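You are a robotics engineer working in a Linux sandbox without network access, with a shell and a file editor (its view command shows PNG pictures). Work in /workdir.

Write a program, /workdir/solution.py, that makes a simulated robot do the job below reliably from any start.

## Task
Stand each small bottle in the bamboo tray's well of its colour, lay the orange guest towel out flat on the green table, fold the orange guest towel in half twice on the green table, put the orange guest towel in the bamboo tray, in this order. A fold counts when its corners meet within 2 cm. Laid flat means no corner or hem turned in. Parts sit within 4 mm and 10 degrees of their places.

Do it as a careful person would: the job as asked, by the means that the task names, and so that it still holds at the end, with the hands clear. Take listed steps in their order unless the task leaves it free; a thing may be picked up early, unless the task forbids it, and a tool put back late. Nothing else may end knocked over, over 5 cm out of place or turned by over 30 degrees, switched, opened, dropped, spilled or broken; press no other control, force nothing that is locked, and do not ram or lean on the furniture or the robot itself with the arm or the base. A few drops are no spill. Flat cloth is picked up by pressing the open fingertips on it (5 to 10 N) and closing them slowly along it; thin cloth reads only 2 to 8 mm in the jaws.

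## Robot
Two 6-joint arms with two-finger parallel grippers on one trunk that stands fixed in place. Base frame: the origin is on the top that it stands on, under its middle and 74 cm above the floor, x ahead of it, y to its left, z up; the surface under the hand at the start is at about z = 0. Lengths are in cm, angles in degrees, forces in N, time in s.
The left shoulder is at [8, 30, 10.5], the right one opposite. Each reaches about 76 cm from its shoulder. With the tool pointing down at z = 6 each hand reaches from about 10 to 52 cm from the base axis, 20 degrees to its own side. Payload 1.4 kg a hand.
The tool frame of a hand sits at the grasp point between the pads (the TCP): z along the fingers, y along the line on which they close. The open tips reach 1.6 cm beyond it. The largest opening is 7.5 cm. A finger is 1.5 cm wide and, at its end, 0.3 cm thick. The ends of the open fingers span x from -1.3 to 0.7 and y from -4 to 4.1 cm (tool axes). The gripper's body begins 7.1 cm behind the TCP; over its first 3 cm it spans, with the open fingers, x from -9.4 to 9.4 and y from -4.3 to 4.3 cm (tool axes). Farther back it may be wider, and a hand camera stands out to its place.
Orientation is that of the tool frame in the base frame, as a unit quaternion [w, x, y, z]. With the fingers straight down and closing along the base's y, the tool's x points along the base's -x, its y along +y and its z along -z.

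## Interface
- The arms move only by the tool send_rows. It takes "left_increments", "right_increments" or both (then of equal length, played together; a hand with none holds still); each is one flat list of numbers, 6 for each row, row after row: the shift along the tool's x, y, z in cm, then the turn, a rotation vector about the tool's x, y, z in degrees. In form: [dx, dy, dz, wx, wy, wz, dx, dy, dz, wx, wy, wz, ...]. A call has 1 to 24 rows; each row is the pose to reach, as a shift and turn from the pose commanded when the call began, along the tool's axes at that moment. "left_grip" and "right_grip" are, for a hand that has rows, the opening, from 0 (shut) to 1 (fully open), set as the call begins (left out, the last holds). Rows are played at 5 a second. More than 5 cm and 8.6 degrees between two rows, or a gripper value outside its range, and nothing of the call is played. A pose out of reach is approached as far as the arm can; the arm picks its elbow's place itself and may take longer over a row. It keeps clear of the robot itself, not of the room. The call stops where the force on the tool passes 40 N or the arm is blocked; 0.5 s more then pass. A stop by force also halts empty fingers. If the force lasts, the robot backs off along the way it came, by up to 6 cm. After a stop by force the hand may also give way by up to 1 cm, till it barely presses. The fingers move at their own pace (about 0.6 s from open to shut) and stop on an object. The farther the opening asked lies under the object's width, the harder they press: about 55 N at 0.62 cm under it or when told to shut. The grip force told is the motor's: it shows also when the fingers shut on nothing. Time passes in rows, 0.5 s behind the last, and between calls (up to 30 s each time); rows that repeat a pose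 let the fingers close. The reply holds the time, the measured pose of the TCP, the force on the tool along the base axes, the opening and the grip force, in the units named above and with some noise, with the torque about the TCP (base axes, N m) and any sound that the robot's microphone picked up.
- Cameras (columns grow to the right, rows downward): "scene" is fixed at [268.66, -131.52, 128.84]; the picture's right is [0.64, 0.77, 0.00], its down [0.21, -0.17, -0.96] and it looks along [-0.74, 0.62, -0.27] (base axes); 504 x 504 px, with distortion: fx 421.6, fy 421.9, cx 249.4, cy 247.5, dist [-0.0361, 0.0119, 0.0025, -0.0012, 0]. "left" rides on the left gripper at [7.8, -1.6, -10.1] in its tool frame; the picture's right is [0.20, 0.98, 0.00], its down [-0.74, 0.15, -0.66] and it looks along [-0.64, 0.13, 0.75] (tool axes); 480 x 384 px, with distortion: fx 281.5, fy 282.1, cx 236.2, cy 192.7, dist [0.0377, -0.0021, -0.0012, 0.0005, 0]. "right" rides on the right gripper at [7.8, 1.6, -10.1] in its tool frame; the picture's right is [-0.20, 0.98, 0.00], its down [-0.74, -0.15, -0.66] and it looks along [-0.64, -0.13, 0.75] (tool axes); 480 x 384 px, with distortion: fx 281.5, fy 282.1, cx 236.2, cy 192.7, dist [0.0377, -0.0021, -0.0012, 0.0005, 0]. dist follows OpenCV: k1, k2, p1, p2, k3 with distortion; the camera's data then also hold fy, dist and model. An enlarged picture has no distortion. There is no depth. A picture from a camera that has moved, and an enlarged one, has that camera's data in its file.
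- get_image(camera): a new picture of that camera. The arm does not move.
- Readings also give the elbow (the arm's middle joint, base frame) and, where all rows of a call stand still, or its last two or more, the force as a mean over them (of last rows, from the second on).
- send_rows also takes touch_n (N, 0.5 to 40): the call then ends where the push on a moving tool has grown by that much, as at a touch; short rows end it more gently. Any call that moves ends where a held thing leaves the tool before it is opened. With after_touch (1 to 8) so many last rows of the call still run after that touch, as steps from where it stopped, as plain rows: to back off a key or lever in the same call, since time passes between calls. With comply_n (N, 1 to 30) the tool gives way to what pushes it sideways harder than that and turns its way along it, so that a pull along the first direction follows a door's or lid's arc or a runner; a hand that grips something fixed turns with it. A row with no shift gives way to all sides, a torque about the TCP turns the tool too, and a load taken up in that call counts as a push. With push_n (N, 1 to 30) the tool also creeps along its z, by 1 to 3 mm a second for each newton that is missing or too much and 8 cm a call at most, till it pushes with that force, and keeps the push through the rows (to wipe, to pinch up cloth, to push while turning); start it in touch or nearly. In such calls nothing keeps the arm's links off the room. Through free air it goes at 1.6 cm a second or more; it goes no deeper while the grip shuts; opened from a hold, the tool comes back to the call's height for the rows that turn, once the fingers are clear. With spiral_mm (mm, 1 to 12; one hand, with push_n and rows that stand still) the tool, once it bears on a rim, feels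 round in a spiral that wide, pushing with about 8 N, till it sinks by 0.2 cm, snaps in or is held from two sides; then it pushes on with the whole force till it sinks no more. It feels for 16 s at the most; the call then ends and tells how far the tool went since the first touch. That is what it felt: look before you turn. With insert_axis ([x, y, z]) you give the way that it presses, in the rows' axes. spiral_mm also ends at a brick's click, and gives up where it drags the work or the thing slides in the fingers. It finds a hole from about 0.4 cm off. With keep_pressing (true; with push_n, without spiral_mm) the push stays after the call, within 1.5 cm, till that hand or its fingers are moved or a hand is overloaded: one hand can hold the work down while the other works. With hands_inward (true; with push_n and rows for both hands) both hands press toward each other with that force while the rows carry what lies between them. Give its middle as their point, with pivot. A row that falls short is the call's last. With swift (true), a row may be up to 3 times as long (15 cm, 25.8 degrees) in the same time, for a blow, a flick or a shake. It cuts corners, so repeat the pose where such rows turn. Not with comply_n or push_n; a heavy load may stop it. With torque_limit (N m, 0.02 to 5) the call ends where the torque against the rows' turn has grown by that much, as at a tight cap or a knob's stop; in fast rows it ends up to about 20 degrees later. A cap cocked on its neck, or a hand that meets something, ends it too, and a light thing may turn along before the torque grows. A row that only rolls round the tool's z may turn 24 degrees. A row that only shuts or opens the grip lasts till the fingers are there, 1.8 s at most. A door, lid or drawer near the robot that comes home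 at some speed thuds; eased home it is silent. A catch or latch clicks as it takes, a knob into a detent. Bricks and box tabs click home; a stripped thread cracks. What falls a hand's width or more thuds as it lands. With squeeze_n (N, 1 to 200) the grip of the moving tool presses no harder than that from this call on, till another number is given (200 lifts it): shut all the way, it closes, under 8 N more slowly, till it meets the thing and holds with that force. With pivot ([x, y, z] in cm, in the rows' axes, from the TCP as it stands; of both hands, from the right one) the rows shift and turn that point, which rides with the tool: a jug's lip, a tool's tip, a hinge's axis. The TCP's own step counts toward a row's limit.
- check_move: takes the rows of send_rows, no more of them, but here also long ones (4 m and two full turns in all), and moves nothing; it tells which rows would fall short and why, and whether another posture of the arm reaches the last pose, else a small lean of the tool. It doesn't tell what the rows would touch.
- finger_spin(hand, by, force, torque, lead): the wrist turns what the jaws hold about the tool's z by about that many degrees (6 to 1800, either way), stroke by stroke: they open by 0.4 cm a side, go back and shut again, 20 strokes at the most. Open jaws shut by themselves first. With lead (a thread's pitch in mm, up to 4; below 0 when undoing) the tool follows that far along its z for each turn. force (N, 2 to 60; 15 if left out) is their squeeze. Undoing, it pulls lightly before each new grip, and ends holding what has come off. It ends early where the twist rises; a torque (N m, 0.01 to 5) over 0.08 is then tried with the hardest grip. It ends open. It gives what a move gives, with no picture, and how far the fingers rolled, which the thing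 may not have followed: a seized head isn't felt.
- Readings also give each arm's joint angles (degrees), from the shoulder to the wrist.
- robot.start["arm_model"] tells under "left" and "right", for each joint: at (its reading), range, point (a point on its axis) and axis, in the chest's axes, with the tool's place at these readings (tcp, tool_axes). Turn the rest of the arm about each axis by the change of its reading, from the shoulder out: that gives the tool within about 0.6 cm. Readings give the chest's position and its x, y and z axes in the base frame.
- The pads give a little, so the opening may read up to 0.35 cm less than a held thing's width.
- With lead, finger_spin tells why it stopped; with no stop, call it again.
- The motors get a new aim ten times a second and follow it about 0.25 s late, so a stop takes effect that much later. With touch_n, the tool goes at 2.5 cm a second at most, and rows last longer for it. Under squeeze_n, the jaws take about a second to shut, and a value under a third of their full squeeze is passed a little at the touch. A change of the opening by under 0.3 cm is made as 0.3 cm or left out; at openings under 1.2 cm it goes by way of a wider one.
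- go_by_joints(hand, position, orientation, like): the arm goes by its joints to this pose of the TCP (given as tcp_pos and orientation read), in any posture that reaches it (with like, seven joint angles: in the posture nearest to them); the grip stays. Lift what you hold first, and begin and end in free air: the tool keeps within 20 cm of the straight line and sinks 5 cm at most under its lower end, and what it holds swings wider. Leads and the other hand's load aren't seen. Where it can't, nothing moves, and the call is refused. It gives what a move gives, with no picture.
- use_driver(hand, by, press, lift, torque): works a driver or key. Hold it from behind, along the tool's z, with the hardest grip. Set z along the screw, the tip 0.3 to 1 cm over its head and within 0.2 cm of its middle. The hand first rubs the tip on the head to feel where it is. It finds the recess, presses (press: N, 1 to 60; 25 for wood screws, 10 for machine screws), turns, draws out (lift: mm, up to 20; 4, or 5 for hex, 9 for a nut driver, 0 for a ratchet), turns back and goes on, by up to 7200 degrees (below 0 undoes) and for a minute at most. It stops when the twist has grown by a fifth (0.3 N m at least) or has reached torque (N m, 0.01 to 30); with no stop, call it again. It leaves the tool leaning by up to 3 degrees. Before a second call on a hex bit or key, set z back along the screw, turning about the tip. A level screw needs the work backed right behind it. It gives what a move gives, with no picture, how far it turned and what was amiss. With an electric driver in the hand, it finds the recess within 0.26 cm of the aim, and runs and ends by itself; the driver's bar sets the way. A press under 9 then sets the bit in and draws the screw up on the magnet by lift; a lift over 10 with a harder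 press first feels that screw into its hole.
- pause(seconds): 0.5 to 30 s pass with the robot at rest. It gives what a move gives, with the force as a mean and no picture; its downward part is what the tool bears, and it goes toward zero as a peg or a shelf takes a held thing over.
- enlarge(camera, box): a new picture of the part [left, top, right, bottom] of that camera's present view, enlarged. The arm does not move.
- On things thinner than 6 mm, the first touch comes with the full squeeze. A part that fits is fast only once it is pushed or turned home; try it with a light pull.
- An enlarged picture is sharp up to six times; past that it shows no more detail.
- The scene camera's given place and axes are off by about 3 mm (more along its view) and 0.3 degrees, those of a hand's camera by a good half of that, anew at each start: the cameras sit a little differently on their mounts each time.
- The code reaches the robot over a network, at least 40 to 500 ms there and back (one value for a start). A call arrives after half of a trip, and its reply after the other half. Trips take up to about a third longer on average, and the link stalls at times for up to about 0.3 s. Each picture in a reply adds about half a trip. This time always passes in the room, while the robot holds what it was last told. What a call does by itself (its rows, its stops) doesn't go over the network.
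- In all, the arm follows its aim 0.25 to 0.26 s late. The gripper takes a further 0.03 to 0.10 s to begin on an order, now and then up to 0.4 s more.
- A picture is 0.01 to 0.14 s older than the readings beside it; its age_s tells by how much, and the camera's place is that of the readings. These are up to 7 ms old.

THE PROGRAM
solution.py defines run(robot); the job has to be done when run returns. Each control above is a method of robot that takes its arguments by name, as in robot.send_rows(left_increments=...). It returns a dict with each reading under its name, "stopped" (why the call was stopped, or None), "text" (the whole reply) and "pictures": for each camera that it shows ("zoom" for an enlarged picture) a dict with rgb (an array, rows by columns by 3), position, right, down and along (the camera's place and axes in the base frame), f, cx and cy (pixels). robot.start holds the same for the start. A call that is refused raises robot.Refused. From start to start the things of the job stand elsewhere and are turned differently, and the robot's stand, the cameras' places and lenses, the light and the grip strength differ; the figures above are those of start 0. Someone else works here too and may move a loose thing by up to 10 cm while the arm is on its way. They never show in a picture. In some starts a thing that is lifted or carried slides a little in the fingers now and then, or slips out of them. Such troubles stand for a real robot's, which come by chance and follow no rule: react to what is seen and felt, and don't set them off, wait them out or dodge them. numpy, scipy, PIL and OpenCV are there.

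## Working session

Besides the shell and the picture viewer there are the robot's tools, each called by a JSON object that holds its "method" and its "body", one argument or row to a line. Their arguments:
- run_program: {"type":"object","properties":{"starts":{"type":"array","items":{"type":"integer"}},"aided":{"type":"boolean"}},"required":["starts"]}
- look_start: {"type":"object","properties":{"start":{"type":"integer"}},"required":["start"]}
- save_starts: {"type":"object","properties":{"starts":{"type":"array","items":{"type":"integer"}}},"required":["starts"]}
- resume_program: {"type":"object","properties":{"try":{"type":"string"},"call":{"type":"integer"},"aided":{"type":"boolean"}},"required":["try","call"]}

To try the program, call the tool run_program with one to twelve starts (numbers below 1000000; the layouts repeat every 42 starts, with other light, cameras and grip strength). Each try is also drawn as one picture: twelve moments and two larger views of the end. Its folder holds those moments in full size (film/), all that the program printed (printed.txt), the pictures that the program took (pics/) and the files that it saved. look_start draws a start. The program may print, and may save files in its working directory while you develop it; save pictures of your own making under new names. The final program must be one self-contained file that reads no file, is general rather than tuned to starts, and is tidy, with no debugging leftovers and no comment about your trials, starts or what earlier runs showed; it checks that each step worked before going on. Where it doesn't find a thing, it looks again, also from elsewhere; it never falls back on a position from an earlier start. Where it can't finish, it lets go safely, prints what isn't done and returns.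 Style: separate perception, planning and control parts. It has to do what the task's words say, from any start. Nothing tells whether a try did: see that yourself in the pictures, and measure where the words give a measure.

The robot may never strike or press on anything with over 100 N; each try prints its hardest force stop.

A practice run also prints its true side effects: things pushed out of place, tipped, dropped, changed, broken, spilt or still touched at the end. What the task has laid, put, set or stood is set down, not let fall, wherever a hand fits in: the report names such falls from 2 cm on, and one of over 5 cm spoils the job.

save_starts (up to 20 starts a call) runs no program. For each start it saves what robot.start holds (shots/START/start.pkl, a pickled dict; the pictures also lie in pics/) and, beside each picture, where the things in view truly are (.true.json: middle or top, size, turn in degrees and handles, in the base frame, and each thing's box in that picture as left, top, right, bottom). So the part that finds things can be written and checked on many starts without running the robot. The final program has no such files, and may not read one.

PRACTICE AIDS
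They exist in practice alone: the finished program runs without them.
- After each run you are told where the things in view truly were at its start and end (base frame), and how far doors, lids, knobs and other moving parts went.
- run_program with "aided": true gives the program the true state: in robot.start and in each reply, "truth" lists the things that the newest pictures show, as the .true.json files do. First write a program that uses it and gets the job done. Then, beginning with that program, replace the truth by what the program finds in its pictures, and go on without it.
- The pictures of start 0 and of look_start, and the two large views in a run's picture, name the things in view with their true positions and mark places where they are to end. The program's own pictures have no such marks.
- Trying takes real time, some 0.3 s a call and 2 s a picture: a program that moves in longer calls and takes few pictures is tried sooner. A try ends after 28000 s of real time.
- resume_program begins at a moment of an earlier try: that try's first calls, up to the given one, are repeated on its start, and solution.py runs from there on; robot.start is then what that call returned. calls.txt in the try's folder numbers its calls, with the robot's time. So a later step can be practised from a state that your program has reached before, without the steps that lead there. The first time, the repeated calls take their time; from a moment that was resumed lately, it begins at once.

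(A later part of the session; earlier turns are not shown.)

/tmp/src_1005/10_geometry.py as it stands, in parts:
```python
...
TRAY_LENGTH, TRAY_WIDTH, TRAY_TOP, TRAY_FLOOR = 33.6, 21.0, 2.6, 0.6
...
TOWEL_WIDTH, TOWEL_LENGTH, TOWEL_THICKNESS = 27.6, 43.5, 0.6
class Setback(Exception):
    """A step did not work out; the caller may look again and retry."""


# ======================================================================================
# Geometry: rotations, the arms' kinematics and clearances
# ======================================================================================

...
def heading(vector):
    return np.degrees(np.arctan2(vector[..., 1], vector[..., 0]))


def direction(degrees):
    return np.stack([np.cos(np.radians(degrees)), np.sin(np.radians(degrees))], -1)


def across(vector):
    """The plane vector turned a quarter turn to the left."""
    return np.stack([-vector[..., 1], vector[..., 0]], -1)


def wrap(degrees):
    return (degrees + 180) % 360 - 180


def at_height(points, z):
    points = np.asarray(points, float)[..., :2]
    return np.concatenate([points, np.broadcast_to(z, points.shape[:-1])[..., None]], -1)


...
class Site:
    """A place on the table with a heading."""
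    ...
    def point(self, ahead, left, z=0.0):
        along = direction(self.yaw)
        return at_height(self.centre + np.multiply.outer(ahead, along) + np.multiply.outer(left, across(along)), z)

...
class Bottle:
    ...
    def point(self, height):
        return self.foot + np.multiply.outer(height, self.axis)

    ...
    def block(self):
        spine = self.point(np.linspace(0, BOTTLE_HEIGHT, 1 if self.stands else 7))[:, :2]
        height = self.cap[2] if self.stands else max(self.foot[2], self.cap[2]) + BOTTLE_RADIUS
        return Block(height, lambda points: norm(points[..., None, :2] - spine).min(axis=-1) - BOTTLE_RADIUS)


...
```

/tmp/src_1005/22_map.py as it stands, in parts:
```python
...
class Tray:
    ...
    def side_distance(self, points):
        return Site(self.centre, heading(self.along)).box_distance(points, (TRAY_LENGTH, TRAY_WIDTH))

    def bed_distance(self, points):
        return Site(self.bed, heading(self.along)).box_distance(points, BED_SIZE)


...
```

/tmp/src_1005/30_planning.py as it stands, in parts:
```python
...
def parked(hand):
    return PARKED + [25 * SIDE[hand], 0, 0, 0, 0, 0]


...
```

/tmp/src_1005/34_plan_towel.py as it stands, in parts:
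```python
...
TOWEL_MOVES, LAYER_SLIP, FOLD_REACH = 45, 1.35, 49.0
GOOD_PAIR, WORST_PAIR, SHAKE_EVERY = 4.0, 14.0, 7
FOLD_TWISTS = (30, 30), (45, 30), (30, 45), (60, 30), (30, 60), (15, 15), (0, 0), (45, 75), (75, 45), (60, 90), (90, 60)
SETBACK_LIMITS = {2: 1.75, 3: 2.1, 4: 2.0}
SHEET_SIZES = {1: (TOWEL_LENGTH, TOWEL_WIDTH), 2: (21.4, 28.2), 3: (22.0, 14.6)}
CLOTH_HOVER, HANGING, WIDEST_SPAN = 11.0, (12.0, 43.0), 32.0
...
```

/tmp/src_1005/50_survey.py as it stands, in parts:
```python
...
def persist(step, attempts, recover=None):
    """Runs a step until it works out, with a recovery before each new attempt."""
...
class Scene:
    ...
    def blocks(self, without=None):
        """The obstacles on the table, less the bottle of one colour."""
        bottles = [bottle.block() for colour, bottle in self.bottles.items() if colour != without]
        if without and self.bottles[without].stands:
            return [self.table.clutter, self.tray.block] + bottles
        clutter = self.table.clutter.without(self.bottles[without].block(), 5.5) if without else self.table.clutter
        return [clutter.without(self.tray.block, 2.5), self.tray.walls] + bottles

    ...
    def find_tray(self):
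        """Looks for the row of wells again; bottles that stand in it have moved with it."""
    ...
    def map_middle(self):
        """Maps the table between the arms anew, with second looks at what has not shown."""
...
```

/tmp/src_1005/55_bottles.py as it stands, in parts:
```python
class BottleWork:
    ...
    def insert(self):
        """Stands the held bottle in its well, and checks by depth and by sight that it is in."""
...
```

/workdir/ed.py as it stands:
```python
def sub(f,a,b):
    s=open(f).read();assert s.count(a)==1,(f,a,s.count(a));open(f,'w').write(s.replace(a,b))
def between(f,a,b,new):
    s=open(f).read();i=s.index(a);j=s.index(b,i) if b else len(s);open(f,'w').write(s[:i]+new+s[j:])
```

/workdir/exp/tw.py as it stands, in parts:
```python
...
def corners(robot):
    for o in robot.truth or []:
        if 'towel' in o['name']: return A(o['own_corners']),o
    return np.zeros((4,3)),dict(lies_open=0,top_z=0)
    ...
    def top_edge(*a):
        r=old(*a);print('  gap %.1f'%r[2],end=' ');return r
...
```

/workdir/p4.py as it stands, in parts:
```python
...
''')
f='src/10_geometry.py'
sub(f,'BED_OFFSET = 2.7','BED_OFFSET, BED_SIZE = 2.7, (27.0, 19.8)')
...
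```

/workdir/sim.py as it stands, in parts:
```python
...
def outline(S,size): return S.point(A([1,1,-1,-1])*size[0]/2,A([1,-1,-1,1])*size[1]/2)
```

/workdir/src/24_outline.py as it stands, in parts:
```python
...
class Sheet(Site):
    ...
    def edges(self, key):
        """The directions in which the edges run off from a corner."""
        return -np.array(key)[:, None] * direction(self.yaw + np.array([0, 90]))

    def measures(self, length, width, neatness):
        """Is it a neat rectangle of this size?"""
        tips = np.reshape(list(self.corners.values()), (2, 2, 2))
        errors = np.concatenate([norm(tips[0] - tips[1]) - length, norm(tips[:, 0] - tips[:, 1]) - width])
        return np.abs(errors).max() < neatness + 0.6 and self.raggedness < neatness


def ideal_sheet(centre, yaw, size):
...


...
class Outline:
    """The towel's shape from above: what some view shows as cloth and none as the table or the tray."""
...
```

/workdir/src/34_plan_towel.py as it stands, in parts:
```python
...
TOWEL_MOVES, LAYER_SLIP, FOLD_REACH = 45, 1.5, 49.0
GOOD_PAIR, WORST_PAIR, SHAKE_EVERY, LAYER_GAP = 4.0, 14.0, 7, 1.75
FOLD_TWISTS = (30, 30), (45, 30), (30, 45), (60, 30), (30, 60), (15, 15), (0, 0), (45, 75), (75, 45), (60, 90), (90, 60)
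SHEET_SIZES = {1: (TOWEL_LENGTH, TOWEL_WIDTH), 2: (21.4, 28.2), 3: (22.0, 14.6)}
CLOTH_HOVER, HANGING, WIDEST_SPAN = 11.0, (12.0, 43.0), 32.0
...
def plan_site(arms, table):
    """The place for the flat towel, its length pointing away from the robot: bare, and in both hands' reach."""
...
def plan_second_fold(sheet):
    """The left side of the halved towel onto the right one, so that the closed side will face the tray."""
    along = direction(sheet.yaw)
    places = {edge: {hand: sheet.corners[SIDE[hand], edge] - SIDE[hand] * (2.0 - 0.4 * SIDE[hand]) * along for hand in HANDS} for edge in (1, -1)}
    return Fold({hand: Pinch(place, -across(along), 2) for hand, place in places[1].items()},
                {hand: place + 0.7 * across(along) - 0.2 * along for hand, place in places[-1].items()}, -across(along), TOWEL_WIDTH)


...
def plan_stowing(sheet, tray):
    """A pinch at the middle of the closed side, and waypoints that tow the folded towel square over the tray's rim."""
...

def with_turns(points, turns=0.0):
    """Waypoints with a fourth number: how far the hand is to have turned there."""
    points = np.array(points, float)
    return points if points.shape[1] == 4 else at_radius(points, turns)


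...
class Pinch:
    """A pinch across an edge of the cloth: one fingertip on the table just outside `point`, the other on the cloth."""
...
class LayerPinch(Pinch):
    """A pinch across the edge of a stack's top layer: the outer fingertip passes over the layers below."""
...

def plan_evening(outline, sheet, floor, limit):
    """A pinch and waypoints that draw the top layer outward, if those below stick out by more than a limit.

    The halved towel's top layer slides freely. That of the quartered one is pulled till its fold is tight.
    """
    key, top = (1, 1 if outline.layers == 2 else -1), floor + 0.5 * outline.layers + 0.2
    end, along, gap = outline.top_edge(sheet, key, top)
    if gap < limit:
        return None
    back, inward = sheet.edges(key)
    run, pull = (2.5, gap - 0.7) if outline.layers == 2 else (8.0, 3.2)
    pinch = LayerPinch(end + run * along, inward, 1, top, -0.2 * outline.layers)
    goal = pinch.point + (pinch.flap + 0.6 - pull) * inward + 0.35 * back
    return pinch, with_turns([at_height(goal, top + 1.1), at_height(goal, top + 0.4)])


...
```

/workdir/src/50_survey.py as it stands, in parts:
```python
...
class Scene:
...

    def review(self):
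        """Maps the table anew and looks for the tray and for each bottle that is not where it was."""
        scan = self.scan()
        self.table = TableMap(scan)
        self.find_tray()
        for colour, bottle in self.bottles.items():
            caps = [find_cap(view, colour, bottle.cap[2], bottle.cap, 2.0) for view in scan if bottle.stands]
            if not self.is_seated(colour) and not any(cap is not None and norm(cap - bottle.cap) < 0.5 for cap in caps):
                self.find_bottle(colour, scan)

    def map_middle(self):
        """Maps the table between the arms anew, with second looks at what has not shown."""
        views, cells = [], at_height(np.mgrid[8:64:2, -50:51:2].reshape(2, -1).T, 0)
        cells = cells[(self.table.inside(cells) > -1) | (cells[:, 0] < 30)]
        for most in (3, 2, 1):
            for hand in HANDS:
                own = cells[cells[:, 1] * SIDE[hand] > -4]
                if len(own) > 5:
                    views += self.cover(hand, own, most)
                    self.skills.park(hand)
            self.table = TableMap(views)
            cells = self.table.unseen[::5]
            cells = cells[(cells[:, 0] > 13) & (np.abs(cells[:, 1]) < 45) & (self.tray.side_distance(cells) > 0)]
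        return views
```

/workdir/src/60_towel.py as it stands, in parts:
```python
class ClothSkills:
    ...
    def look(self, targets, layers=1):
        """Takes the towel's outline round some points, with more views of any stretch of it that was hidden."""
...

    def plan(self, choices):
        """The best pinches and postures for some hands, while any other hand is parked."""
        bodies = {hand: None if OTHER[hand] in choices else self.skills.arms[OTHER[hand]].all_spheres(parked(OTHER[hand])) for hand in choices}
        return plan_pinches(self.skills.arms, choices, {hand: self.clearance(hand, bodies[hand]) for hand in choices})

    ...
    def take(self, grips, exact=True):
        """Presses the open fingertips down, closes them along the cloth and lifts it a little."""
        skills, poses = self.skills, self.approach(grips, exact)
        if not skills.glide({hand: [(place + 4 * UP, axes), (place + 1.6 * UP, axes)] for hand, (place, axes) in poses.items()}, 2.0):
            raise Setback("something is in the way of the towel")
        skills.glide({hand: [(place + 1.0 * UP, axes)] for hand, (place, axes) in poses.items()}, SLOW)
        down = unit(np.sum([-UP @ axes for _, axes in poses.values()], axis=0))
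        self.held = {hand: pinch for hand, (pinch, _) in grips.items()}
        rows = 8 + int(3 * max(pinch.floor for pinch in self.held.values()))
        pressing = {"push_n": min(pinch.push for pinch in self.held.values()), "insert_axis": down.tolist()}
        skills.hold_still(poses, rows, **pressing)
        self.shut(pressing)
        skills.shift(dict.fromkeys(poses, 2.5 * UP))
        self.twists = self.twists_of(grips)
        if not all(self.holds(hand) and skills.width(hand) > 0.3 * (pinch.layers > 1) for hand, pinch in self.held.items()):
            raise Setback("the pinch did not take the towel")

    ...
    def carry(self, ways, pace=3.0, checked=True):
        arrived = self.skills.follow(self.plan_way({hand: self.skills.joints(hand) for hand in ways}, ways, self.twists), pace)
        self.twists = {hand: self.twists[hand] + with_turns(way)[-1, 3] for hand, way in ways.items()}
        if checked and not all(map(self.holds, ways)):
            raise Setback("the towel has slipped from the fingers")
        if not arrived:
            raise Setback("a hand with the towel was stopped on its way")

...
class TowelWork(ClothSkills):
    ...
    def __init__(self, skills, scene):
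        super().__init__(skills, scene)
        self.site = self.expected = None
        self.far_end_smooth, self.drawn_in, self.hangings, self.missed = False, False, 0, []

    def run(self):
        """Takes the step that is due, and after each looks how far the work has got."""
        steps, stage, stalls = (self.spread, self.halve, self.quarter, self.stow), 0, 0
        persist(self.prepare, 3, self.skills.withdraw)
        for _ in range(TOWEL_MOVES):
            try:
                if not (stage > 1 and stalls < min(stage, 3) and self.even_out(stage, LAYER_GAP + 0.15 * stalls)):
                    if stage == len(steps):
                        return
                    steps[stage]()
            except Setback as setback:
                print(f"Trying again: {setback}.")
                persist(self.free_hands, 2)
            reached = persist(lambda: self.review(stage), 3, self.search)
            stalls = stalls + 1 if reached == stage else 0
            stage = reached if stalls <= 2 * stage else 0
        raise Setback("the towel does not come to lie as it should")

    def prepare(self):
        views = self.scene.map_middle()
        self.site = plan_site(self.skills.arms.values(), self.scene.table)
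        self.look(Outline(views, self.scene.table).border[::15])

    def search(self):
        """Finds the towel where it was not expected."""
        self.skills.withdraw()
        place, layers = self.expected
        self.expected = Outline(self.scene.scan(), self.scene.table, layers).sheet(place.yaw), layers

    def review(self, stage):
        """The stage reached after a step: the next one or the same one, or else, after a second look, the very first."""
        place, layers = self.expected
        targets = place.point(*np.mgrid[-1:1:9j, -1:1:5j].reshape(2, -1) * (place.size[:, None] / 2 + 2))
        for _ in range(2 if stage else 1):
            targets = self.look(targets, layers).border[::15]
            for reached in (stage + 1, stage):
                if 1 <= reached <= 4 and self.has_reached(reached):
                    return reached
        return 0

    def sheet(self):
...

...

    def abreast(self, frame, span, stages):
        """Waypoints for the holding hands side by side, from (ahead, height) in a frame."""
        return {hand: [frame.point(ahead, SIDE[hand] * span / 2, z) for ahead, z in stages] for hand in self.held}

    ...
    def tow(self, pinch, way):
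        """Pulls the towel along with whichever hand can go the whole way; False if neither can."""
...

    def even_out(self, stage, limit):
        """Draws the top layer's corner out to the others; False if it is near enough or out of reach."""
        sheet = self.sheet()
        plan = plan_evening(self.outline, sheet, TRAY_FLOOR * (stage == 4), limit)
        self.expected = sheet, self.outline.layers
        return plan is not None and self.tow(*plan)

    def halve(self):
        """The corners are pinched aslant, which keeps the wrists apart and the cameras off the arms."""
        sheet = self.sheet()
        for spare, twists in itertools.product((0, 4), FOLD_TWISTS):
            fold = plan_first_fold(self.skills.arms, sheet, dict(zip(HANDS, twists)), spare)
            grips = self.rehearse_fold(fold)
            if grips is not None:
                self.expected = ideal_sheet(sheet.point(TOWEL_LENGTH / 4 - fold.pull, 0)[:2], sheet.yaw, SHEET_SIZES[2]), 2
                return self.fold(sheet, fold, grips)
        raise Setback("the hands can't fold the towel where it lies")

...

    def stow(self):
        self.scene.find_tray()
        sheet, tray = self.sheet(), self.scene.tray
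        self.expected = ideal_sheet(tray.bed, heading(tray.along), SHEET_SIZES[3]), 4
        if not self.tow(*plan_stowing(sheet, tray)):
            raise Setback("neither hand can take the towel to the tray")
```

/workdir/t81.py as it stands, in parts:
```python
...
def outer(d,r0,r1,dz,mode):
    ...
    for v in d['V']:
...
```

```bash
cd /workdir && rm -rf /tmp/src_1115 && cp -r src /tmp/src_1115 && cat > /tmp/e1.py <<'E'
from ed import *
G,P,T,S='src/10_geometry.py','src/34_plan_towel.py','src/60_towel.py','src/45_skills.py'
sub(G,'''    """A step did not work out; the caller may look again and retry."""
''','''    """A step did not work out; the caller may look again and retry."""


class Blocked(Setback):
    """A hand has met something where the way was thought to be clear."""
''')
sub(P,'''GOOD_PAIR, WORST_PAIR, SHAKE_EVERY, LAYER_GAP = 4.0, 14.0, 7, 1.75
''','''GOOD_PAIR, WORST_PAIR, SHAKE_EVERY = 4.0, 14.0, 7
CRUMPLED, FLAT, HALVED, QUARTERED, STOWED = range(5)
LAYER_GAPS, WORST_GAP, MOST_NIPS = {HALVED: 2.05, QUARTERED: 1.8, STOWED: 1.8}, 2.7, 3
''')
sub(P,'SHEET_SIZES = {1: (TOWEL_LENGTH, TOWEL_WIDTH), 2: (21.4, 28.2), 3: (22.0, 14.6)}','SHEET_SIZES = {FLAT: (TOWEL_LENGTH, TOWEL_WIDTH), HALVED: (21.4, 28.2), QUARTERED: (22.0, 14.6)}')
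sub(P,'place + 0.7 * across(along) - 0.2 * along for','place + 0.95 * across(along) for')
sub(P,'''def with_turns(points''','''def plan_unstowing(sheet, tray):
    """A pinch at the middle of the open side, and waypoints that tow the folded towel back onto the table."""
    pinch = Pinch((sheet.corners[1, -1] + sheet.corners[-1, -1]) / 2, across(direction(sheet.yaw)), 4, TRAY_FLOOR)
    bed = Site(tray.bed, heading(across(tray.along)))
    hitches = bed.point(np.array([-9, -20, -30, -33]), np.zeros(4), np.array([6, 6, 5, 2.5]))
    return pinch, with_turns(hitches, wrap(bed.yaw - heading(pinch.inward)) * np.array([0.3, 0.7, 1, 1]))


def with_turns(points''')
between(P,'def plan_evening(','    pinch = LayerPinch(','''def plan_evening(outline, sheet, floor):
    """How far the lower layers stick out at the open corner, and a pinch and waypoints that draw the top layer out to them.

    The halved towel's top layer slides freely. That of the quartered one is pulled till its fold is tight.
    """
    key, top = (1, 1 if outline.layers == 2 else -1), floor + 0.5 * outline.layers + 0.2
    end, along, gap = outline.top_edge(sheet, key, top)
    back, inward = sheet.edges(key)
    run, pull = (2.5, gap - 0.9) if outline.layers == 2 else (8.0, 3.2)
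''')
sub(P,'    return pinch, with_turns([at_height(goal, top + 1.1)','    return gap, pinch, with_turns([at_height(goal, top + 1.1)')
sub(T,'''    def plan(self, choices):
        """The best pinches and postures for some hands, while any other hand is parked."""
''','''    def is_free(self, pinch):
        """Is there nothing but cloth between the jaws? They must not close on a tray's rim."""
        line = pinch.point + np.outer(np.linspace(0, pinch.opening, 8) - pinch.outside, pinch.inward)
        return min(block.side_distance(line).min() for block in self.scene.blocks()) > 0.9

    def plan(self, choices):
        """The best pinches and postures for some hands, while any other hand is parked."""
        choices = {hand: [(pinch, cost) for pinch, cost in pinches if self.is_free(pinch)] for hand, pinches in choices.items()}
        if not all(choices.values()):
            return None, np.inf
''')
sub(T,'raise Setback("something is in the way of the towel")','raise Blocked("something is in the way of the towel")')
sub(T,'raise Setback("a hand with the towel was stopped on its way")','raise Blocked("a hand with the towel was stopped on its way")')
E
cat ed.py; python3 /tmp/e1.py; grep -n "SHEET_SIZES\[" src/*.py | cut -c1-170; grep -n "def rated_postures" -A16 src/32_plan_bottles.py
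```

```text
def sub(f,a,b):
    s=open(f).read();assert s.count(a)==1,(f,a,s.count(a));open(f,'w').write(s.replace(a,b))
def between(f,a,b,new):
    s=open(f).read();i=s.index(a);j=s.index(b,i) if b else len(s);open(f,'w').write(s[:i]+new+s[j:])
src/34_plan_towel.py:20:    rim = rim_of(SHEET_SIZES[1])
src/34_plan_towel.py:121:    room = table.room(place.point(*rim_of(SHEET_SIZES[2]).T)).min()
src/60_towel.py:221:            return self.sheet().measures(*SHEET_SIZES[1], 1.4) and self.scene.table.clutter.side_distance(border).min() > -1
src/60_towel.py:223:            return self.sheet().measures(*SHEET_SIZES[3], 2.5) and self.scene.tray.bed_distance(border).max() < 1
src/60_towel.py:224:        return self.sheet().measures(*SHEET_SIZES[stage], 2.0)
src/60_towel.py:295:        self.expected = ideal_sheet(self.site.centre, self.site.yaw, SHEET_SIZES[1]), 1
src/60_towel.py:401:                self.expected = ideal_sheet(sheet.point(TOWEL_LENGTH / 4 - fold.pull, 0)[:2], sheet.yaw, SHEET_SIZES[2]), 2
src/60_towel.py:418:                self.expected = ideal_sheet(place.centre, place.yaw, SHEET_SIZES[2]), 2
src/60_towel.py:421:        self.expected = ideal_sheet(sheet.point(0, -sheet.size[1] / 4)[:2], sheet.yaw, SHEET_SIZES[3]), 4
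src/60_towel.py:427:        self.expected = ideal_sheet(tray.bed, heading(tray.along), SHEET_SIZES[3]), 4
24:def rated_postures(arm, places, axes, clearance):
25-    """The joints for several tool poses, and the cost of each: infinite if out of reach or not clear of things."""
26-    joints = arm.solve(places, axes)
27-    hover = arm.reach(at_height(places, HOVER), axes)
28-    margins = np.minimum(arm.joint_margin(joints), arm.joint_margin(arm.solve(places + UP, axes)))
29-    gaps = np.minimum(clearance(joints), clearance(hover))
30-    costs = np.abs(joints[:, 5]) / 20 + 30 * np.maximum(1.5 - gaps, 0) + np.maximum(10 - margins, 0) / 2
31-    costs += np.maximum(LOADED_SHOULDER - hover[:, 1], 0)
32-    costs[(margins < 2) | (gaps < 0.1) | (arm.joint_margin(hover) < 1.5)] = np.inf
33-    return joints, costs
34-
35-
36-def best_posture(arm, places, axes, clearance, extra_costs):
37-    joints, costs = rated_postures(arm, places, axes, clearance)
38-    if costs.min() == np.inf:
39-        raise Setback(f"the {arm.hand} hand can't get there")
40-    return joints[(costs + extra_costs).argmin()]
```

```bash
cd /workdir && cat > /tmp/e2.py <<'E'
from ed import *
import re
G,P,T,S='src/10_geometry.py','src/34_plan_towel.py','src/60_towel.py','src/45_skills.py'
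sub(P,'(2.5, gap - 0.9)','(2.5, gap - 0.7)')
sub(P,'np.array([-9, -20, -30, -33])','np.array([-9, -18, -25, -28])')
sub(P,'LAYER_GAPS, WORST_GAP, MOST_NIPS = {HALVED: 2.05, QUARTERED: 1.8, STOWED: 1.8}, 2.7, 3','LAYER_GAPS, WORST_GAP, MOST_NIPS, MOST_TRIES = {HALVED: 2.05, QUARTERED: 1.8, STOWED: 1.8}, 2.7, 3, 4')
for f in (P,T):
    s=open(f).read()
    for i,n in ((1,'FLAT'),(2,'HALVED'),(3,'QUARTERED')): s=s.replace(f'SHEET_SIZES[{i}]',f'SHEET_SIZES[{n}]')
    open(f,'w').write(s)
between(T,'        self.site = self.expected = None','    def search(self):','''        self.site = self.expected = None
        self.stage, self.tries, self.nips = CRUMPLED, 0, 0
        self.far_end_smooth, self.drawn_in, self.hangings, self.missed = False, False, 0, []

    def run(self):
        """Takes the step that is due, and after each looks how far the work has got."""
        steps = {CRUMPLED: self.spread, FLAT: self.halve, HALVED: self.quarter, QUARTERED: self.stow}
        persist(self.prepare, 3, self.skills.withdraw)
        for _ in range(TOWEL_MOVES):
            try:
                if self.stage not in LAYER_GAPS or not self.even_out():
                    if self.stage == STOWED:
                        return
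                    steps[self.stage]()
            except Setback as setback:
                print(f"Trying again: {setback}.")
                persist(self.free_hands, 2)
                if isinstance(setback, Blocked):
                    persist(self.scene.find_tray, 2, self.skills.withdraw)
                    persist(self.prepare, 2, self.skills.withdraw)
            self.enter(persist(self.review, 3, self.search))
        raise Setback("the towel does not come to lie as it should")

    def enter(self, stage):
        """Keeps count of the tries at a stage; where they lead nowhere, the work is begun anew."""
        self.tries, self.nips = (self.tries + 1, self.nips) if stage == self.stage else (0, 0)
        self.stage = stage if self.tries <= MOST_TRIES + self.nips else CRUMPLED

    def prepare(self):
        views = self.scene.map_middle()
        self.site = plan_site(self.skills.arms.values(), self.scene.table)
        self.look(Outline(views, self.scene.table).border[::15])

''')
between(T,'    def review(self, stage):','    def abreast(','''    def review(self):
        """The stage reached after a step: the next one or the same one, or else, after a second look, the very first."""
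        place, layers = self.expected
        targets = place.point(*np.mgrid[-1:1:9j, -1:1:5j].reshape(2, -1) * (place.size[:, None] / 2 + 2))
        for _ in range(1 if self.stage == CRUMPLED else 2):
            targets = self.look(targets, layers).border[::15]
            for stage in (self.stage + 1, self.stage):
                if FLAT <= stage <= STOWED and self.has_reached(stage):
                    return stage
        return CRUMPLED

    def sheet(self):
        return self.outline.sheet(self.expected[0].yaw)

    def has_reached(self, stage):
        sheet, border = self.sheet(), self.outline.border
        if stage == FLAT:
            return sheet.measures(*SHEET_SIZES[FLAT], 1.4) and self.scene.table.clutter.side_distance(border).min() > -1
        if stage == STOWED:
            return sheet.measures(*SHEET_SIZES[QUARTERED], 2.5) and self.scene.tray.bed_distance(border).max() < 1
        return sheet.measures(*SHEET_SIZES[stage], 2.0)

    def is_on_tray(self):
        return self.scene.tray.side_distance(self.sheet().centre) < 0

''')
between(T,'    def even_out(self, stage, limit):','    def halve(self):','''    def even_out(self):
        """Draws the top layer's corner out to the others; False if it is near enough. A fold past mending is begun anew."""
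        if self.stage != STOWED and self.is_on_tray():
            return False
        sheet = self.sheet()
        gap, *nip = plan_evening(self.outline, sheet, TRAY_FLOOR * (self.stage == STOWED))
        if gap > LAYER_GAPS[self.stage] + 0.15 * self.nips and self.nips < MOST_NIPS:
            self.expected, self.nips = (sheet, self.outline.layers), self.nips + 1
            if self.tow(*nip):
                return True
        if gap > WORST_GAP:
            self.enter(CRUMPLED)
        return False

''')
between(T,'    def stow(self):',None,'''    def stow(self):
        """Tows the folded towel into the tray, or back out of it for a new run-up if it has come to lie askew there."""
        self.scene.find_tray()
        sheet, tray = self.sheet(), self.scene.tray
        bed = ideal_sheet(tray.bed, heading(tray.along), SHEET_SIZES[QUARTERED])
        tows = [(bed, plan_stowing(sheet, tray))]
        if self.is_on_tray():
            beside = ideal_sheet(bed.point(0, -24)[:2], bed.yaw, bed.size), plan_unstowing(sheet, tray)
            tows.insert(0 if abs(wrap(sheet.yaw - bed.yaw)) > 14 or self.tries > self.nips + 1 else 1, beside)
        for place, plan in tows:
            self.expected = place, 4
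            if self.tow(*plan):
                return
        raise Setback("neither hand can take the towel to the tray")
''')
E
python3 /tmp/e2.py; ./build.sh; cat exp/e35.py; cat t40.py | head -50; cat sim.py | head -60
```

```text
TOWEL_MOVES=17
@guarded
def run(robot):
    k=Skills(robot);sc=Scene(k);d=Dev(robot,k);B=BottleWork(k,sc);W=TowelWork(k,sc)
    persist(sc.survey,3);save_state(k,sc)
    B.run();print('bottles done',robot.n,k.readings['clock'],flush=True);save_state(k,sc)
    old=Outline.setback
    def setback(*a):
        r=old(*a);print('  sb %.1f'%r[0],end=' ');return r
    Outline.setback=setback
    trace_spread(robot,W,d);W.run();B.run();print('DONE',robot.n,k.readings['clock'])
from sim import *
class FW(TowelWork):
    def shift_seen(s,hand,point,guess=np.zeros(2),reach=2,edges=None): return guess
    def sheet(s): return s.S
    def take(s,grips,exact=True):
        super().take(grips,exact);s.note+=' ['+' '.join('%s%d/%d'%(h[0],*np.round([y[0],norm(y[1:])])) for h in grips for y in [yaw_and_slant(s.skills.pose(h)[1])])
    def carry(s,ways,*a,**k):
        super().carry(ways,*a,**k)
        for h,p in s.skills.log[-1].items(): poly(s.im,fingertips(*s.skills.arms[h].pose(p)),(0,0,255) if h=='left' else (0,0,0))
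    def let_go(s,away):
        s.note+=' >'+'/'.join('%d'%norm(yaw_and_slant(s.skills.pose(h)[1])[1:]) for h in s.held)+']';super().let_go(away)
for n in eval(sys.argv[1]):
    t=time.time();k,sc=fake_scene(n);W=FW(k,sc);S=W.site=plan_site(k.arms.values(),sc.table);W.note=f'{n} {S.centre} {S.yaw}'
    W.S=ideal_sheet(S.centre,S.yaw,SHEET_SIZES[1]);W.im=canvas(sc,W.note);stage=1
    try:
        for i in range(5):
            poly(W.im,outline(W.S,W.S.size),[0,(255,60,0),(255,255,0),(255,255,255)][stage],True)
            [0,W.halve,W.quarter,W.stow][stage]();W.S=W.expected[0];W.note+=f' {W.S.centre.round()} {W.S.yaw:.0f}'
            for h in HANDS: k.q[h]=parked(h)
            k.w=dict.fromkeys(HANDS,.4)
            if stage==3: break
            stage={2:2,4:3}[W.expected[1]]
    except Setback as e: W.note+=f' FAIL{stage} {e}'
    print(W.note,f'{time.time()-t:.0f}s',flush=True);cv2.imwrite(f'view/L{n:02d}.png',W.im[...,::-1])
"""offline scene from the true layout"""
from fake import *
import lay
def fake_scene(n):
    L=lay.layout(n);cells=MAP_CELLS[...,:2]
    def box(c,w,l,yaw):
        q=np.abs(Site(A(c[:2],float),yaw).local(cells));return (q[...,0]<w/2)&(q[...,1]<l/2)
    top=box(L['table'],69,119,0);b,g=L['bam'],L['grey']
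    stuff=box(b['centre'],*b['size'][:2],b['yaw'])|box(g['centre'],*g['size'][:2],g['yaw'])|box((6,30),7,20,0)|box((6,-30),7,20,0)|(norm(cells)<7)
    T=TableMap.__new__(TableMap);T.room=distance_from(~top|stuff);T.inside=distance_from(~top);T.clutter=Block(TRAY_TOP,distance_from(top&stuff))
    al=direction(b['yaw']-90);al*=np.sign(al[0]);tr=Tray.__new__(Tray);tr.along=al;tr.centre=A(b['centre'][:2]);tr.bed=tr.centre+BED_OFFSET*al;tr.block=Block(TRAY_TOP,tr.side_distance);tr.walls=Block(TRAY_TOP, lambda points: np.maximum(tr.side_distance(points), -tr.bed_distance(points)))
    tr.wells={c:at_height(tr.centre-14*al+across(al)*4.1*(i-2),2.6) for i,c in enumerate(COLOURS)}
    k=Fake();sc=Scene(k);sc.table,sc.tray=T,tr;sc.bottles={c:Bottle(at_height(w,.6),UP) for c,w in tr.wells.items()};sc.mask=top*1+stuff;sc.find_tray=lambda:0
    return k,sc
def canvas(sc,title=''):
    im=np.ascontiguousarray(A([[40,40,40],[150,175,140],[200,140,60]],np.uint8)[sc.mask][::-1,::-1][:,25:-45]);im=cv2.resize(im,None,fx=1.2,fy=1.2)
    cv2.putText(im,title,(2,12),0,.42,(255,255,255),1);return im
def px(P): P=A(P);return np.round(np.stack([(344-25-(P[...,1]+84)*2)*1.2,(149-(P[...,0]+6)*2)*1.2],-1)).astype(np.int32)
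def poly(im,P,col,closed=False): cv2.polylines(im,[px(P)],closed,col,1)
def outline(S,size): return S.point(A([1,1,-1,-1])*size[0]/2,A([1,-1,-1,1])*size[1]/2)
```

```bash
cd /workdir && cat src/55_bottles.py src/32_plan_bottles.py
```

```text
class BottleWork:
    """Brings the bottles into their wells, handing them over on the table where need be."""

    def __init__(self, skills, scene):
        self.skills, self.scene = skills, scene
        self.hand = self.colour = self.held = self.cap_end = self.slid = None

    def clearance(self, opening=BOTTLE_OPENING, floor=-0.8, **more):
        return self.skills.clearance(self.hand, floor, blocks=self.scene.blocks(self.colour), opening=opening, **more)

    def foot(self):
        place, axes = self.skills.pose(self.hand)
        return place + axes @ self.held.foot

    def grips_bottle(self):
        return 1.6 < self.skills.width(self.hand) < 3.3

    def pick(self, hand, colour):
        """Takes a bottle by its body: one that stands after a last look, one that lies after feeling for the ground."""
        self.hand, self.colour = hand, colour
        skills, arm, bottle = self.skills, self.skills.arms[hand], self.scene.bottles[colour]
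        grip, axes = arm.pose(plan_bottle_grip(arm, bottle, self.clearance()))
        skills.travel(hand, arm.reach(at_height(grip, HOVER), axes), BOTTLE_OPENING)
        if bottle.stands:
            cap = find_cap(skills.snap(hand), colour, bottle.cap[2], bottle.cap, 3.0)
            if cap is None or norm(cap - bottle.cap) > 1.5:
                raise Setback(f"the {colour} bottle is not where it was")
            bottle = self.scene.bottles[colour] = bottle_under(cap)
        grip = bottle.point(GRIP_HEIGHT) if bottle.stands else grip + 1.8 * UP
        moved = skills.glide({hand: [(grip + 4.5 * UP, axes), (grip, axes)]}, SLOW)
        if not moved or skills.settle(hand, grip, axes, 0.15) > 0.7:
            raise Setback(f"something is in the way of the {colour} bottle")
        if not bottle.stands:
            self.touch_down()
            skills.shift({hand: 0.3 * UP})
        skills.set_jaws({hand: 0}, 4)
        if not self.grips_bottle():
            raise Setback(f"the jaws missed the {colour} bottle")
        self.held, self.slid = bottle_in_hand(bottle, *skills.pose(hand)), 0.0
        self.cap_end = cap_height(skills.snap(hand), colour, self.held) or BOTTLE_HEIGHT

    def move(self, path, pace):
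        if not self.skills.follow({self.hand: path}, pace) or not self.grips_bottle():
            self.scene.bottles[self.colour] = Bottle(self.foot(), UP)
            raise Setback(f"the {self.colour} bottle did not get there")

    def move_foot(self, foot, axes):
        self.move(self.skills.line(self.hand, [(foot - axes @ self.held.foot, axes)]), SLOW)

    def check_hold(self):
        """Looks how far the held bottle has slid in the jaws, and allows for it from now on."""
        view = self.skills.snap(self.hand)
        cap_end = cap_height(view, self.colour, self.held) if self.skills.width(self.hand) > 2.45 else None
        slide = LONGEST_SLIDE - self.slid if cap_end is None else self.cap_end - cap_end
        self.held, self.slid = Bottle(self.held.point(-slide), self.held.axis), self.slid + slide
        return view

    def check_firm_hold(self):
        view = self.check_hold()
        if self.slid > 1.0:
            raise Setback(f"the {self.colour} bottle has slid too far in the jaws")
        return view

    def swing_over(self, goal):
        """Turns a bottle that lay on the table, in the air, until it is just above its place."""
        skills, arm = self.skills, self.skills.arms[self.hand]
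        self.move_foot(self.foot() + 4 * UP, skills.pose(self.hand)[1])
        place, axes = arm.pose(goal)
        clearance = self.clearance(3.6, 0.0, load=bottle_spheres(self.held))
        self.move(plan_travel(skills.joints(self.hand), arm.reach(place + 2.5 * UP, axes), clearance, skills.random), 3.0)

    def carry(self, foot, check_before=None):
        """Carries the bottle to just above a point; gives the tool's axes for standing it there.

        Before it passes over the block `check_before`, its hold is checked.
        """
        skills, arm = self.skills, self.skills.arms[self.hand]
        goal = plan_standing(arm, self.held, foot, self.clearance(3.6))
        if (skills.pose(self.hand)[1] @ self.held.axis)[2] < 0.8:
            self.swing_over(goal)
            return arm.pose(goal)[1]
        blocks = self.scene.blocks(self.colour) + [self.scene.table.heap]
        path = plan_carry(arm, skills.joints(self.hand), goal, self.held, blocks, self.clearance(3.6))
        first = 0 if check_before is None else (check_before.side_distance(arm.pose(path)[0]) < 4).argmax()
        if first > 8:
            self.move(path[:first + 1], 3.0)
            self.check_firm_hold()
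            return self.carry(foot)
        self.move(path, 3.0)
        return arm.pose(goal)[1]

    def let_go(self, opening):
        self.skills.set_jaws({self.hand: opening})
        self.held = None
        self.skills.rise(self.hand)

    def touch_down(self):
        """Lets the hand sink until it, or what it holds, bears on something."""
        down = -UP @ self.skills.pose(self.hand)[1]
        for _ in range(4):
            height = self.skills.pose(self.hand)[0][2]
            self.skills.hold_still([self.hand], 6, push_n=4, insert_axis=down.tolist())
            if self.skills.pose(self.hand)[0][2] > height - 0.15:
                return

    def set_down(self, foot, check=True):
        axes = self.carry(foot)
        if not looks_bare(self.check_hold(), foot) and check:
            raise Setback("something lies where the bottle was to stand")
        self.move_foot(foot + 0.8 * UP, axes)
        self.touch_down()
        self.scene.bottles[self.colour] = Bottle(at_height(self.foot(), foot[2]), UP)
        self.let_go(BOTTLE_OPENING)

    def stand_up(self):
        """Stands up a bottle that lay, or at least lays it down the way that allows it."""
        skills, arm = self.skills, self.skills.arms[self.hand]
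        spot = self.bare_spot([self.hand], self.foot())
        try:
            plan_standing(arm, self.held, spot, self.clearance(3.6))
        except Setback:
            place, axes = arm.pose(goal := plan_lying(arm, self.held, at_height(spot, 1.9), self.clearance()))
            self.swing_over(goal)
            skills.glide({self.hand: [(place, axes)]}, SLOW)
            self.scene.bottles[self.colour] = Bottle(self.foot(), axes @ self.held.axis)
            self.let_go(BOTTLE_OPENING)
            raise Setback(f"the {self.colour} bottle had to be turned first") from None
        self.set_down(spot, check=False)

    def insert(self):
        """Stands the held bottle in its well, and checks by depth and by sight that it is in."""
        skills, scene, hand, colour = self.skills, self.scene, self.hand, self.colour
        well = scene.tray.wells[colour]
        axes = self.carry(well, scene.tray.block)
        self.move_foot(well + 2.4 * UP, axes)
        pairs = scene.sight_wells([self.check_firm_hold()], 1.0)
        if not len(pairs):
            raise Setback("the wells are not where they were")
        was, seen = pairs[norm(pairs[:, 0] - well[:2]).argmin()]
        well = well + at_height(seen - was, 0)
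        for width in (4, 8):
            skills.settle(hand, well + 0.6 * UP - axes @ self.held.foot, axes)
            skills.hold_still([hand], 12, push_n=6, spiral_mm=width)
            if self.foot()[2] < TRAY_TOP - 0.6:
                break
        else:
            raise Setback(f"the {colour} bottle does not go into its well")
        skills.hold_still([hand], 4, push_n=4)
        self.let_go(3.8)
        cap = find_cap(skills.snap(hand), colour, TRAY_FLOOR + BOTTLE_HEIGHT, well, 2.5)
        scene.bottles[colour] = Bottle(well, UP) if cap is None else bottle_under(cap)
        if not scene.is_seated(colour):
            raise Setback(f"the {colour} bottle does not stand in its well")

    def bare_spot(self, hands, near):
        blocks = self.scene.blocks(self.colour) + [self.scene.table.heap]
        return plan_bare_spot([self.skills.arms[hand] for hand in hands], self.scene.table, blocks, near)

    def find_posture(self, colour, opening=BOTTLE_OPENING, above=0.0):
        """Chooses the nearer hand that can get at a bottle, and gives its posture there or None."""
        bottle = self.scene.bottles[colour]
        first = nearest_hand(bottle.foot)
        for hand in (first, OTHER[first]):
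            self.hand, self.colour = hand, colour
            with contextlib.suppress(Setback):
                return plan_bottle_grip(self.skills.arms[hand], bottle, self.clearance(opening), above)
        return None

    def draw_out(self, colour):
        """Rests the half-shut fingertips astride a bottle that lies against something, and draws it clear."""
        skills, bottle = self.skills, self.scene.bottles[colour]
        for opening, above in STRADDLES:
            joints = self.find_posture(colour, opening, above)
            if joints is not None:
                break
        else:
            raise Setback(f"no hand can get at the {colour} bottle")
        hand, arm = self.hand, skills.arms[self.hand]
        shift, (place, axes) = plan_drawing(arm, bottle, self.scene.table, self.scene.blocks(colour)), arm.pose(joints)
        skills.travel(hand, arm.reach(at_height(place, HOVER), axes), opening)
        skills.glide({hand: [(place + 1.5 * UP, axes)]}, SLOW)
        self.touch_down()
        skills.shift({hand: shift}, 0.6, touch_n=20)
        skills.shift({hand: 1.5 * UP}, 0.4)
        self.scene.bottles[colour] = Bottle(bottle.foot + shift, bottle.axis)
        raise Setback(f"the {colour} bottle had to be drawn clear first")

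    def pick_with_either(self, colour):
        if self.find_posture(colour) is None and not self.scene.bottles[colour].stands:
            self.draw_out(colour)
        self.pick(self.hand, colour)

    def bring(self, colour):
        skills, scene = self.skills, self.scene
        well, bottle = scene.tray.wells[colour], scene.bottles[colour]
        placer = nearest_hand(scene.tray.centre)
        if not bottle.stands:
            self.pick_with_either(colour)
            self.stand_up()
            skills.park(self.hand)
        if norm((scene.bottles[colour].foot - skills.arms[placer].base)[:2]) > EASY_REACH:
            self.pick_with_either(colour)
            self.set_down(self.bare_spot(HANDS, well))
            skills.park(self.hand)
        self.pick(placer, colour)
        self.insert()
        skills.park(placer)

    def free_hands(self):
        """Stands a bottle that is still held on the bare table and draws both arms back."""
        if self.held is not None and self.grips_bottle():
            self.skills.shift({self.hand: max(TRAY_TOP + 1 - self.foot()[2], 0.1) * UP})
            self.set_down(self.bare_spot([self.hand], self.foot()), check=False)
        self.held = None
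        for hand in sorted(HANDS, key=lambda hand: hand != self.hand):
            self.skills.set_jaws({hand: max(self.skills.width(hand), BOTTLE_OPENING)})
            self.skills.park(hand)

    def recover(self):
        self.free_hands()
        self.scene.review()

    def run(self):
        """Fills the farthest well first; a bottle that gives trouble waits for the others."""
        scene, troubles = self.scene, dict.fromkeys(COLOURS, 0)
        order = sorted(COLOURS, key=lambda colour: -abs(scene.tray.wells[colour][1]))
        for _ in range(BOTTLE_MOVES):
            if all(map(scene.is_seated, COLOURS)):
                persist(scene.check_wells, 2, self.skills.withdraw)
            waiting = [colour for colour in order if not scene.is_seated(colour)]
            if not waiting:
                return
            colour = min(waiting, key=lambda colour: troubles[colour] // 2)
            try:
                self.bring(colour)
            except Setback as setback:
                print(f"Trying again: {setback}.")
                troubles[colour] += 1
                persist(self.recover, 3)
        raise Setback("the bottles do not come to stand in their wells")


BOTTLE_OPENING, GRIP_HEIGHT, LONGEST_SLIDE, EASY_REACH = 4.8, 5.7, 2.5, 46.0
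BOTTLE_MOVES, STRADDLES = 24, ((2.4, 2.0), (1.7, 2.5), (0.8, 2.8))


def bottle_spheres(held):
    return [[*held.point(height), BOTTLE_RADIUS] for height in (1.4, 3.4, 5.4)]


def bottle_in_hand(bottle, place, axes):
    """The bottle in the tool frame, once the jaws have centred it between them."""
    height = (place - bottle.foot) @ bottle.axis
    axis = unit(bottle.axis @ axes * [1, 0, 1])
    return Bottle((bottle.point(height) - place) @ axes * [1, 0, 1] - height * axis, axis)


def upright_poses(held, foot, yaws):
    """The tool poses, one for each yaw, in which the held bottle stands on this point."""
    axes = tool_axes(yaws, -np.degrees(np.arctan2(held.axis[0], -held.axis[2])))
    return foot - axes @ held.foot, axes


def rated_postures(arm, places, axes, clearance):
    """The joints for several tool poses, and the cost of each: infinite if out of reach or not clear of things."""
    joints = arm.solve(places, axes)
    hover = arm.reach(at_height(places, HOVER), axes)
    margins = np.minimum(arm.joint_margin(joints), arm.joint_margin(arm.solve(places + UP, axes)))
    gaps = np.minimum(clearance(joints), clearance(hover))
    costs = np.abs(joints[:, 5]) / 20 + 30 * np.maximum(1.5 - gaps, 0) + np.maximum(10 - margins, 0) / 2
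    costs += np.maximum(LOADED_SHOULDER - hover[:, 1], 0)
    costs[(margins < 2) | (gaps < 0.1) | (arm.joint_margin(hover) < 1.5)] = np.inf
    return joints, costs


def best_posture(arm, places, axes, clearance, extra_costs):
    joints, costs = rated_postures(arm, places, axes, clearance)
    if costs.min() == np.inf:
        raise Setback(f"the {arm.hand} hand can't get there")
    return joints[(costs + extra_costs).argmin()]


def plan_bottle_grip(arm, bottle, clearance, above=0.0):
    """The posture to grip a bottle in. One that lies is best taken near its cap, with level jaws that lean toward its foot."""
    if bottle.stands:
        yaws, leans = np.mgrid[-180:180:10, 0:40:5].reshape(2, -1)
        return best_posture(arm, np.tile(bottle.point(GRIP_HEIGHT), (len(yaws), 1)), tool_axes(yaws, leans), clearance, leans / 2)
    backward, leans, rolls, twists, lower = np.mgrid[-1:2:2, -20:39:4, -24:25:12, -16:17:16, 0:4.1:2].reshape(5, -1)
    axes = from_rotvec(np.outer(rolls, bottle.axis)) @ tool_axes(heading(bottle.axis) + 90 * (1 + backward) + twists, leans)
    places = bottle.point(GRIP_HEIGHT - lower) - axes[..., 2] * np.abs(rolls)[:, None] / 25 + above * UP
    return best_posture(arm, places, axes, clearance, 20 * lower + 2 * np.abs(rolls) + 2 * np.abs(twists) - backward * leans)


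def plan_drawing(arm, bottle, table, blocks):
    """The shift, across its axis, that takes a lying bottle out into the open."""
    shifts = np.outer([-6, 6], np.cross(UP, bottle.axis))
    ways = bottle.point(BOTTLE_HEIGHT / 2) + np.linspace(shifts / 3, shifts, 3)
    rooms = np.min([block.side_distance(ways) for block in blocks] + [table.inside(ways) + 1, norm((ways - arm.base)[..., :2]) - 5], axis=(0, 1))
    if rooms.max() < 2:
        raise Setback("there is no room to draw the bottle clear")
    return shifts[rooms.argmax()]


def plan_lying(arm, held, place, clearance):
    """The posture that lays a held bottle down with its foot away from the arm, where it is easy to stand up."""
    lean = np.degrees(np.arctan2(held.axis[2], held.axis[0]))
    lean, flipped = wrap(2 * lean) / 2, held.axis[0] < 0
    yaws = np.arange(-180, 180, 5)
    costs = np.abs(wrap(yaws + 180 * flipped - heading(place - arm.base)))
    return best_posture(arm, np.tile(place, (len(yaws), 1)), tool_axes(yaws, -lean), clearance, costs / 2)


def plan_standing(arm, held, foot, clearance):
    """The posture that stands a held bottle on a point, with room to sink into a well there."""
    places, axes = upright_poses(held, foot, np.arange(-180, 180, 5))
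    sunk = arm.solve(places - max(foot[2] - TRAY_FLOOR, 0) * UP, axes)
    return best_posture(arm, places, axes, clearance, 60 * np.maximum(1.0 - clearance(sunk), 0))


def plan_bare_spot(arms, table, blocks, near):
    """A bare place that these arms reach with upright fingers."""
    spots = MAP_CELLS[::2, ::2].reshape(-1, 3)
    room = np.min([table.room(spots)] + [block.side_distance(spots) for block in blocks], axis=0)
    reaches = np.array([norm((spots - arm.base)[:, :2]) for arm in arms])
    costs = (4 * np.maximum(7 - room, 0) + np.maximum(reaches - 36, 0).sum(axis=0) + 3 * np.maximum(22 - reaches, 0).sum(axis=0)
             + 3 * np.maximum(21 - norm(spots), 0) + norm(spots - near) / 20)
    return spots[costs.argmin()]


def cheapest_way(cells, costs, start, goal, count=120):
    """A smooth line of evenly spaced points through a grid of costs."""
    index = np.arange(costs.size).reshape(costs.shape)[2:-2, 2:-2].ravel()
    steps = [(i, j) for i in range(-2, 3) for j in range(-2, 3) if np.gcd(i, j) == 1]
    targets = np.array([index + i * costs.shape[1] + j for i, j in steps])
    weights = norm(np.array(steps))[:, None] * (costs.ravel()[index] + costs.ravel()[targets])
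    graph = csr_matrix((weights.ravel(), (np.tile(index, len(steps)), targets.ravel())), (costs.size, costs.size))
    points = cells.reshape(-1, 3)[:, :2]
    route, last = [norm(points - start[:2]).argmin()], norm(points - goal[:2]).argmin()
    previous = dijkstra(graph, indices=last, return_predecessors=True)[1]
    while previous[route[-1]] >= 0:
        route.append(previous[route[-1]])
    way = np.vstack([start[:2], points[route[1:-1]], goal[:2]])
    for _ in range(4):
        way[1:-1] = (way[:-2] + 2 * way[1:-1] + way[2:]) / 4
    return evenly_spaced(way, count)


def plan_carry(arm, start, goal, held, blocks, clearance):
    """A joint path that takes a bottle round what stands in its way, and over low things."""
    ends = [arm.pose(joints) for joints in (start, goal)]
    feet = np.array([place + axes @ held.foot for place, axes in ends])
    cells = MAP_CELLS[::2, ::2]
    reaches = norm((cells - arm.base)[..., :2])
    costs = 1 + 3 * (np.maximum(18 - reaches, 0) + np.maximum(reaches - 46, 0) + np.maximum(18 - norm(cells), 0)) + np.maximum(28 - reaches, 0) / 5
    for block in blocks:
        costs += (4 + block.height ** 2 / 4) * np.clip((5 - block.side_distance(cells)) / 3, 0, 1) ** 2
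    way = cheapest_way(cells, costs, *feet)
    needed = np.max([np.where(block.side_distance(way) < BOTTLE_RADIUS + 0.9, block.height + 0.5, 0) for block in blocks], axis=0)
    heights = (needed + 1.8 - 0.8 * np.maximum(norm(way[:, None] - way) - 1.5, 0)).max(axis=1)
    bearings, share = heading(way - arm.base[:2]), np.linspace(0, 1, len(way))
    first, last = turn(2, -bearings[0]) @ ends[0][1], turn(2, -bearings[-1]) @ ends[1][1]
    rolls = turn(2, (goal[5] - start[5]) * share)
    axes = turn(2, bearings) @ rolls @ first @ from_rotvec(share[:, None] * to_rotvec((rolls[-1] @ first).T @ last))
    axes = np.concatenate([np.repeat(axes[:1], 8, axis=0), axes])
    for extra in (0, 1.5, 3, 5, 7):
        line = np.vstack([np.linspace(feet[0], [*way[0], heights[0] + extra], 8), at_height(way, heights + extra)])
        path = arm.reach(line - axes @ held.foot, axes)
        if arm.joint_margin(path).min() > 1 and clearance(path).min() > min(1.0, clearance(path[[0, -1]]).min() - 0.3):
            return path
    raise Setback("no clear way for the bottle")
```

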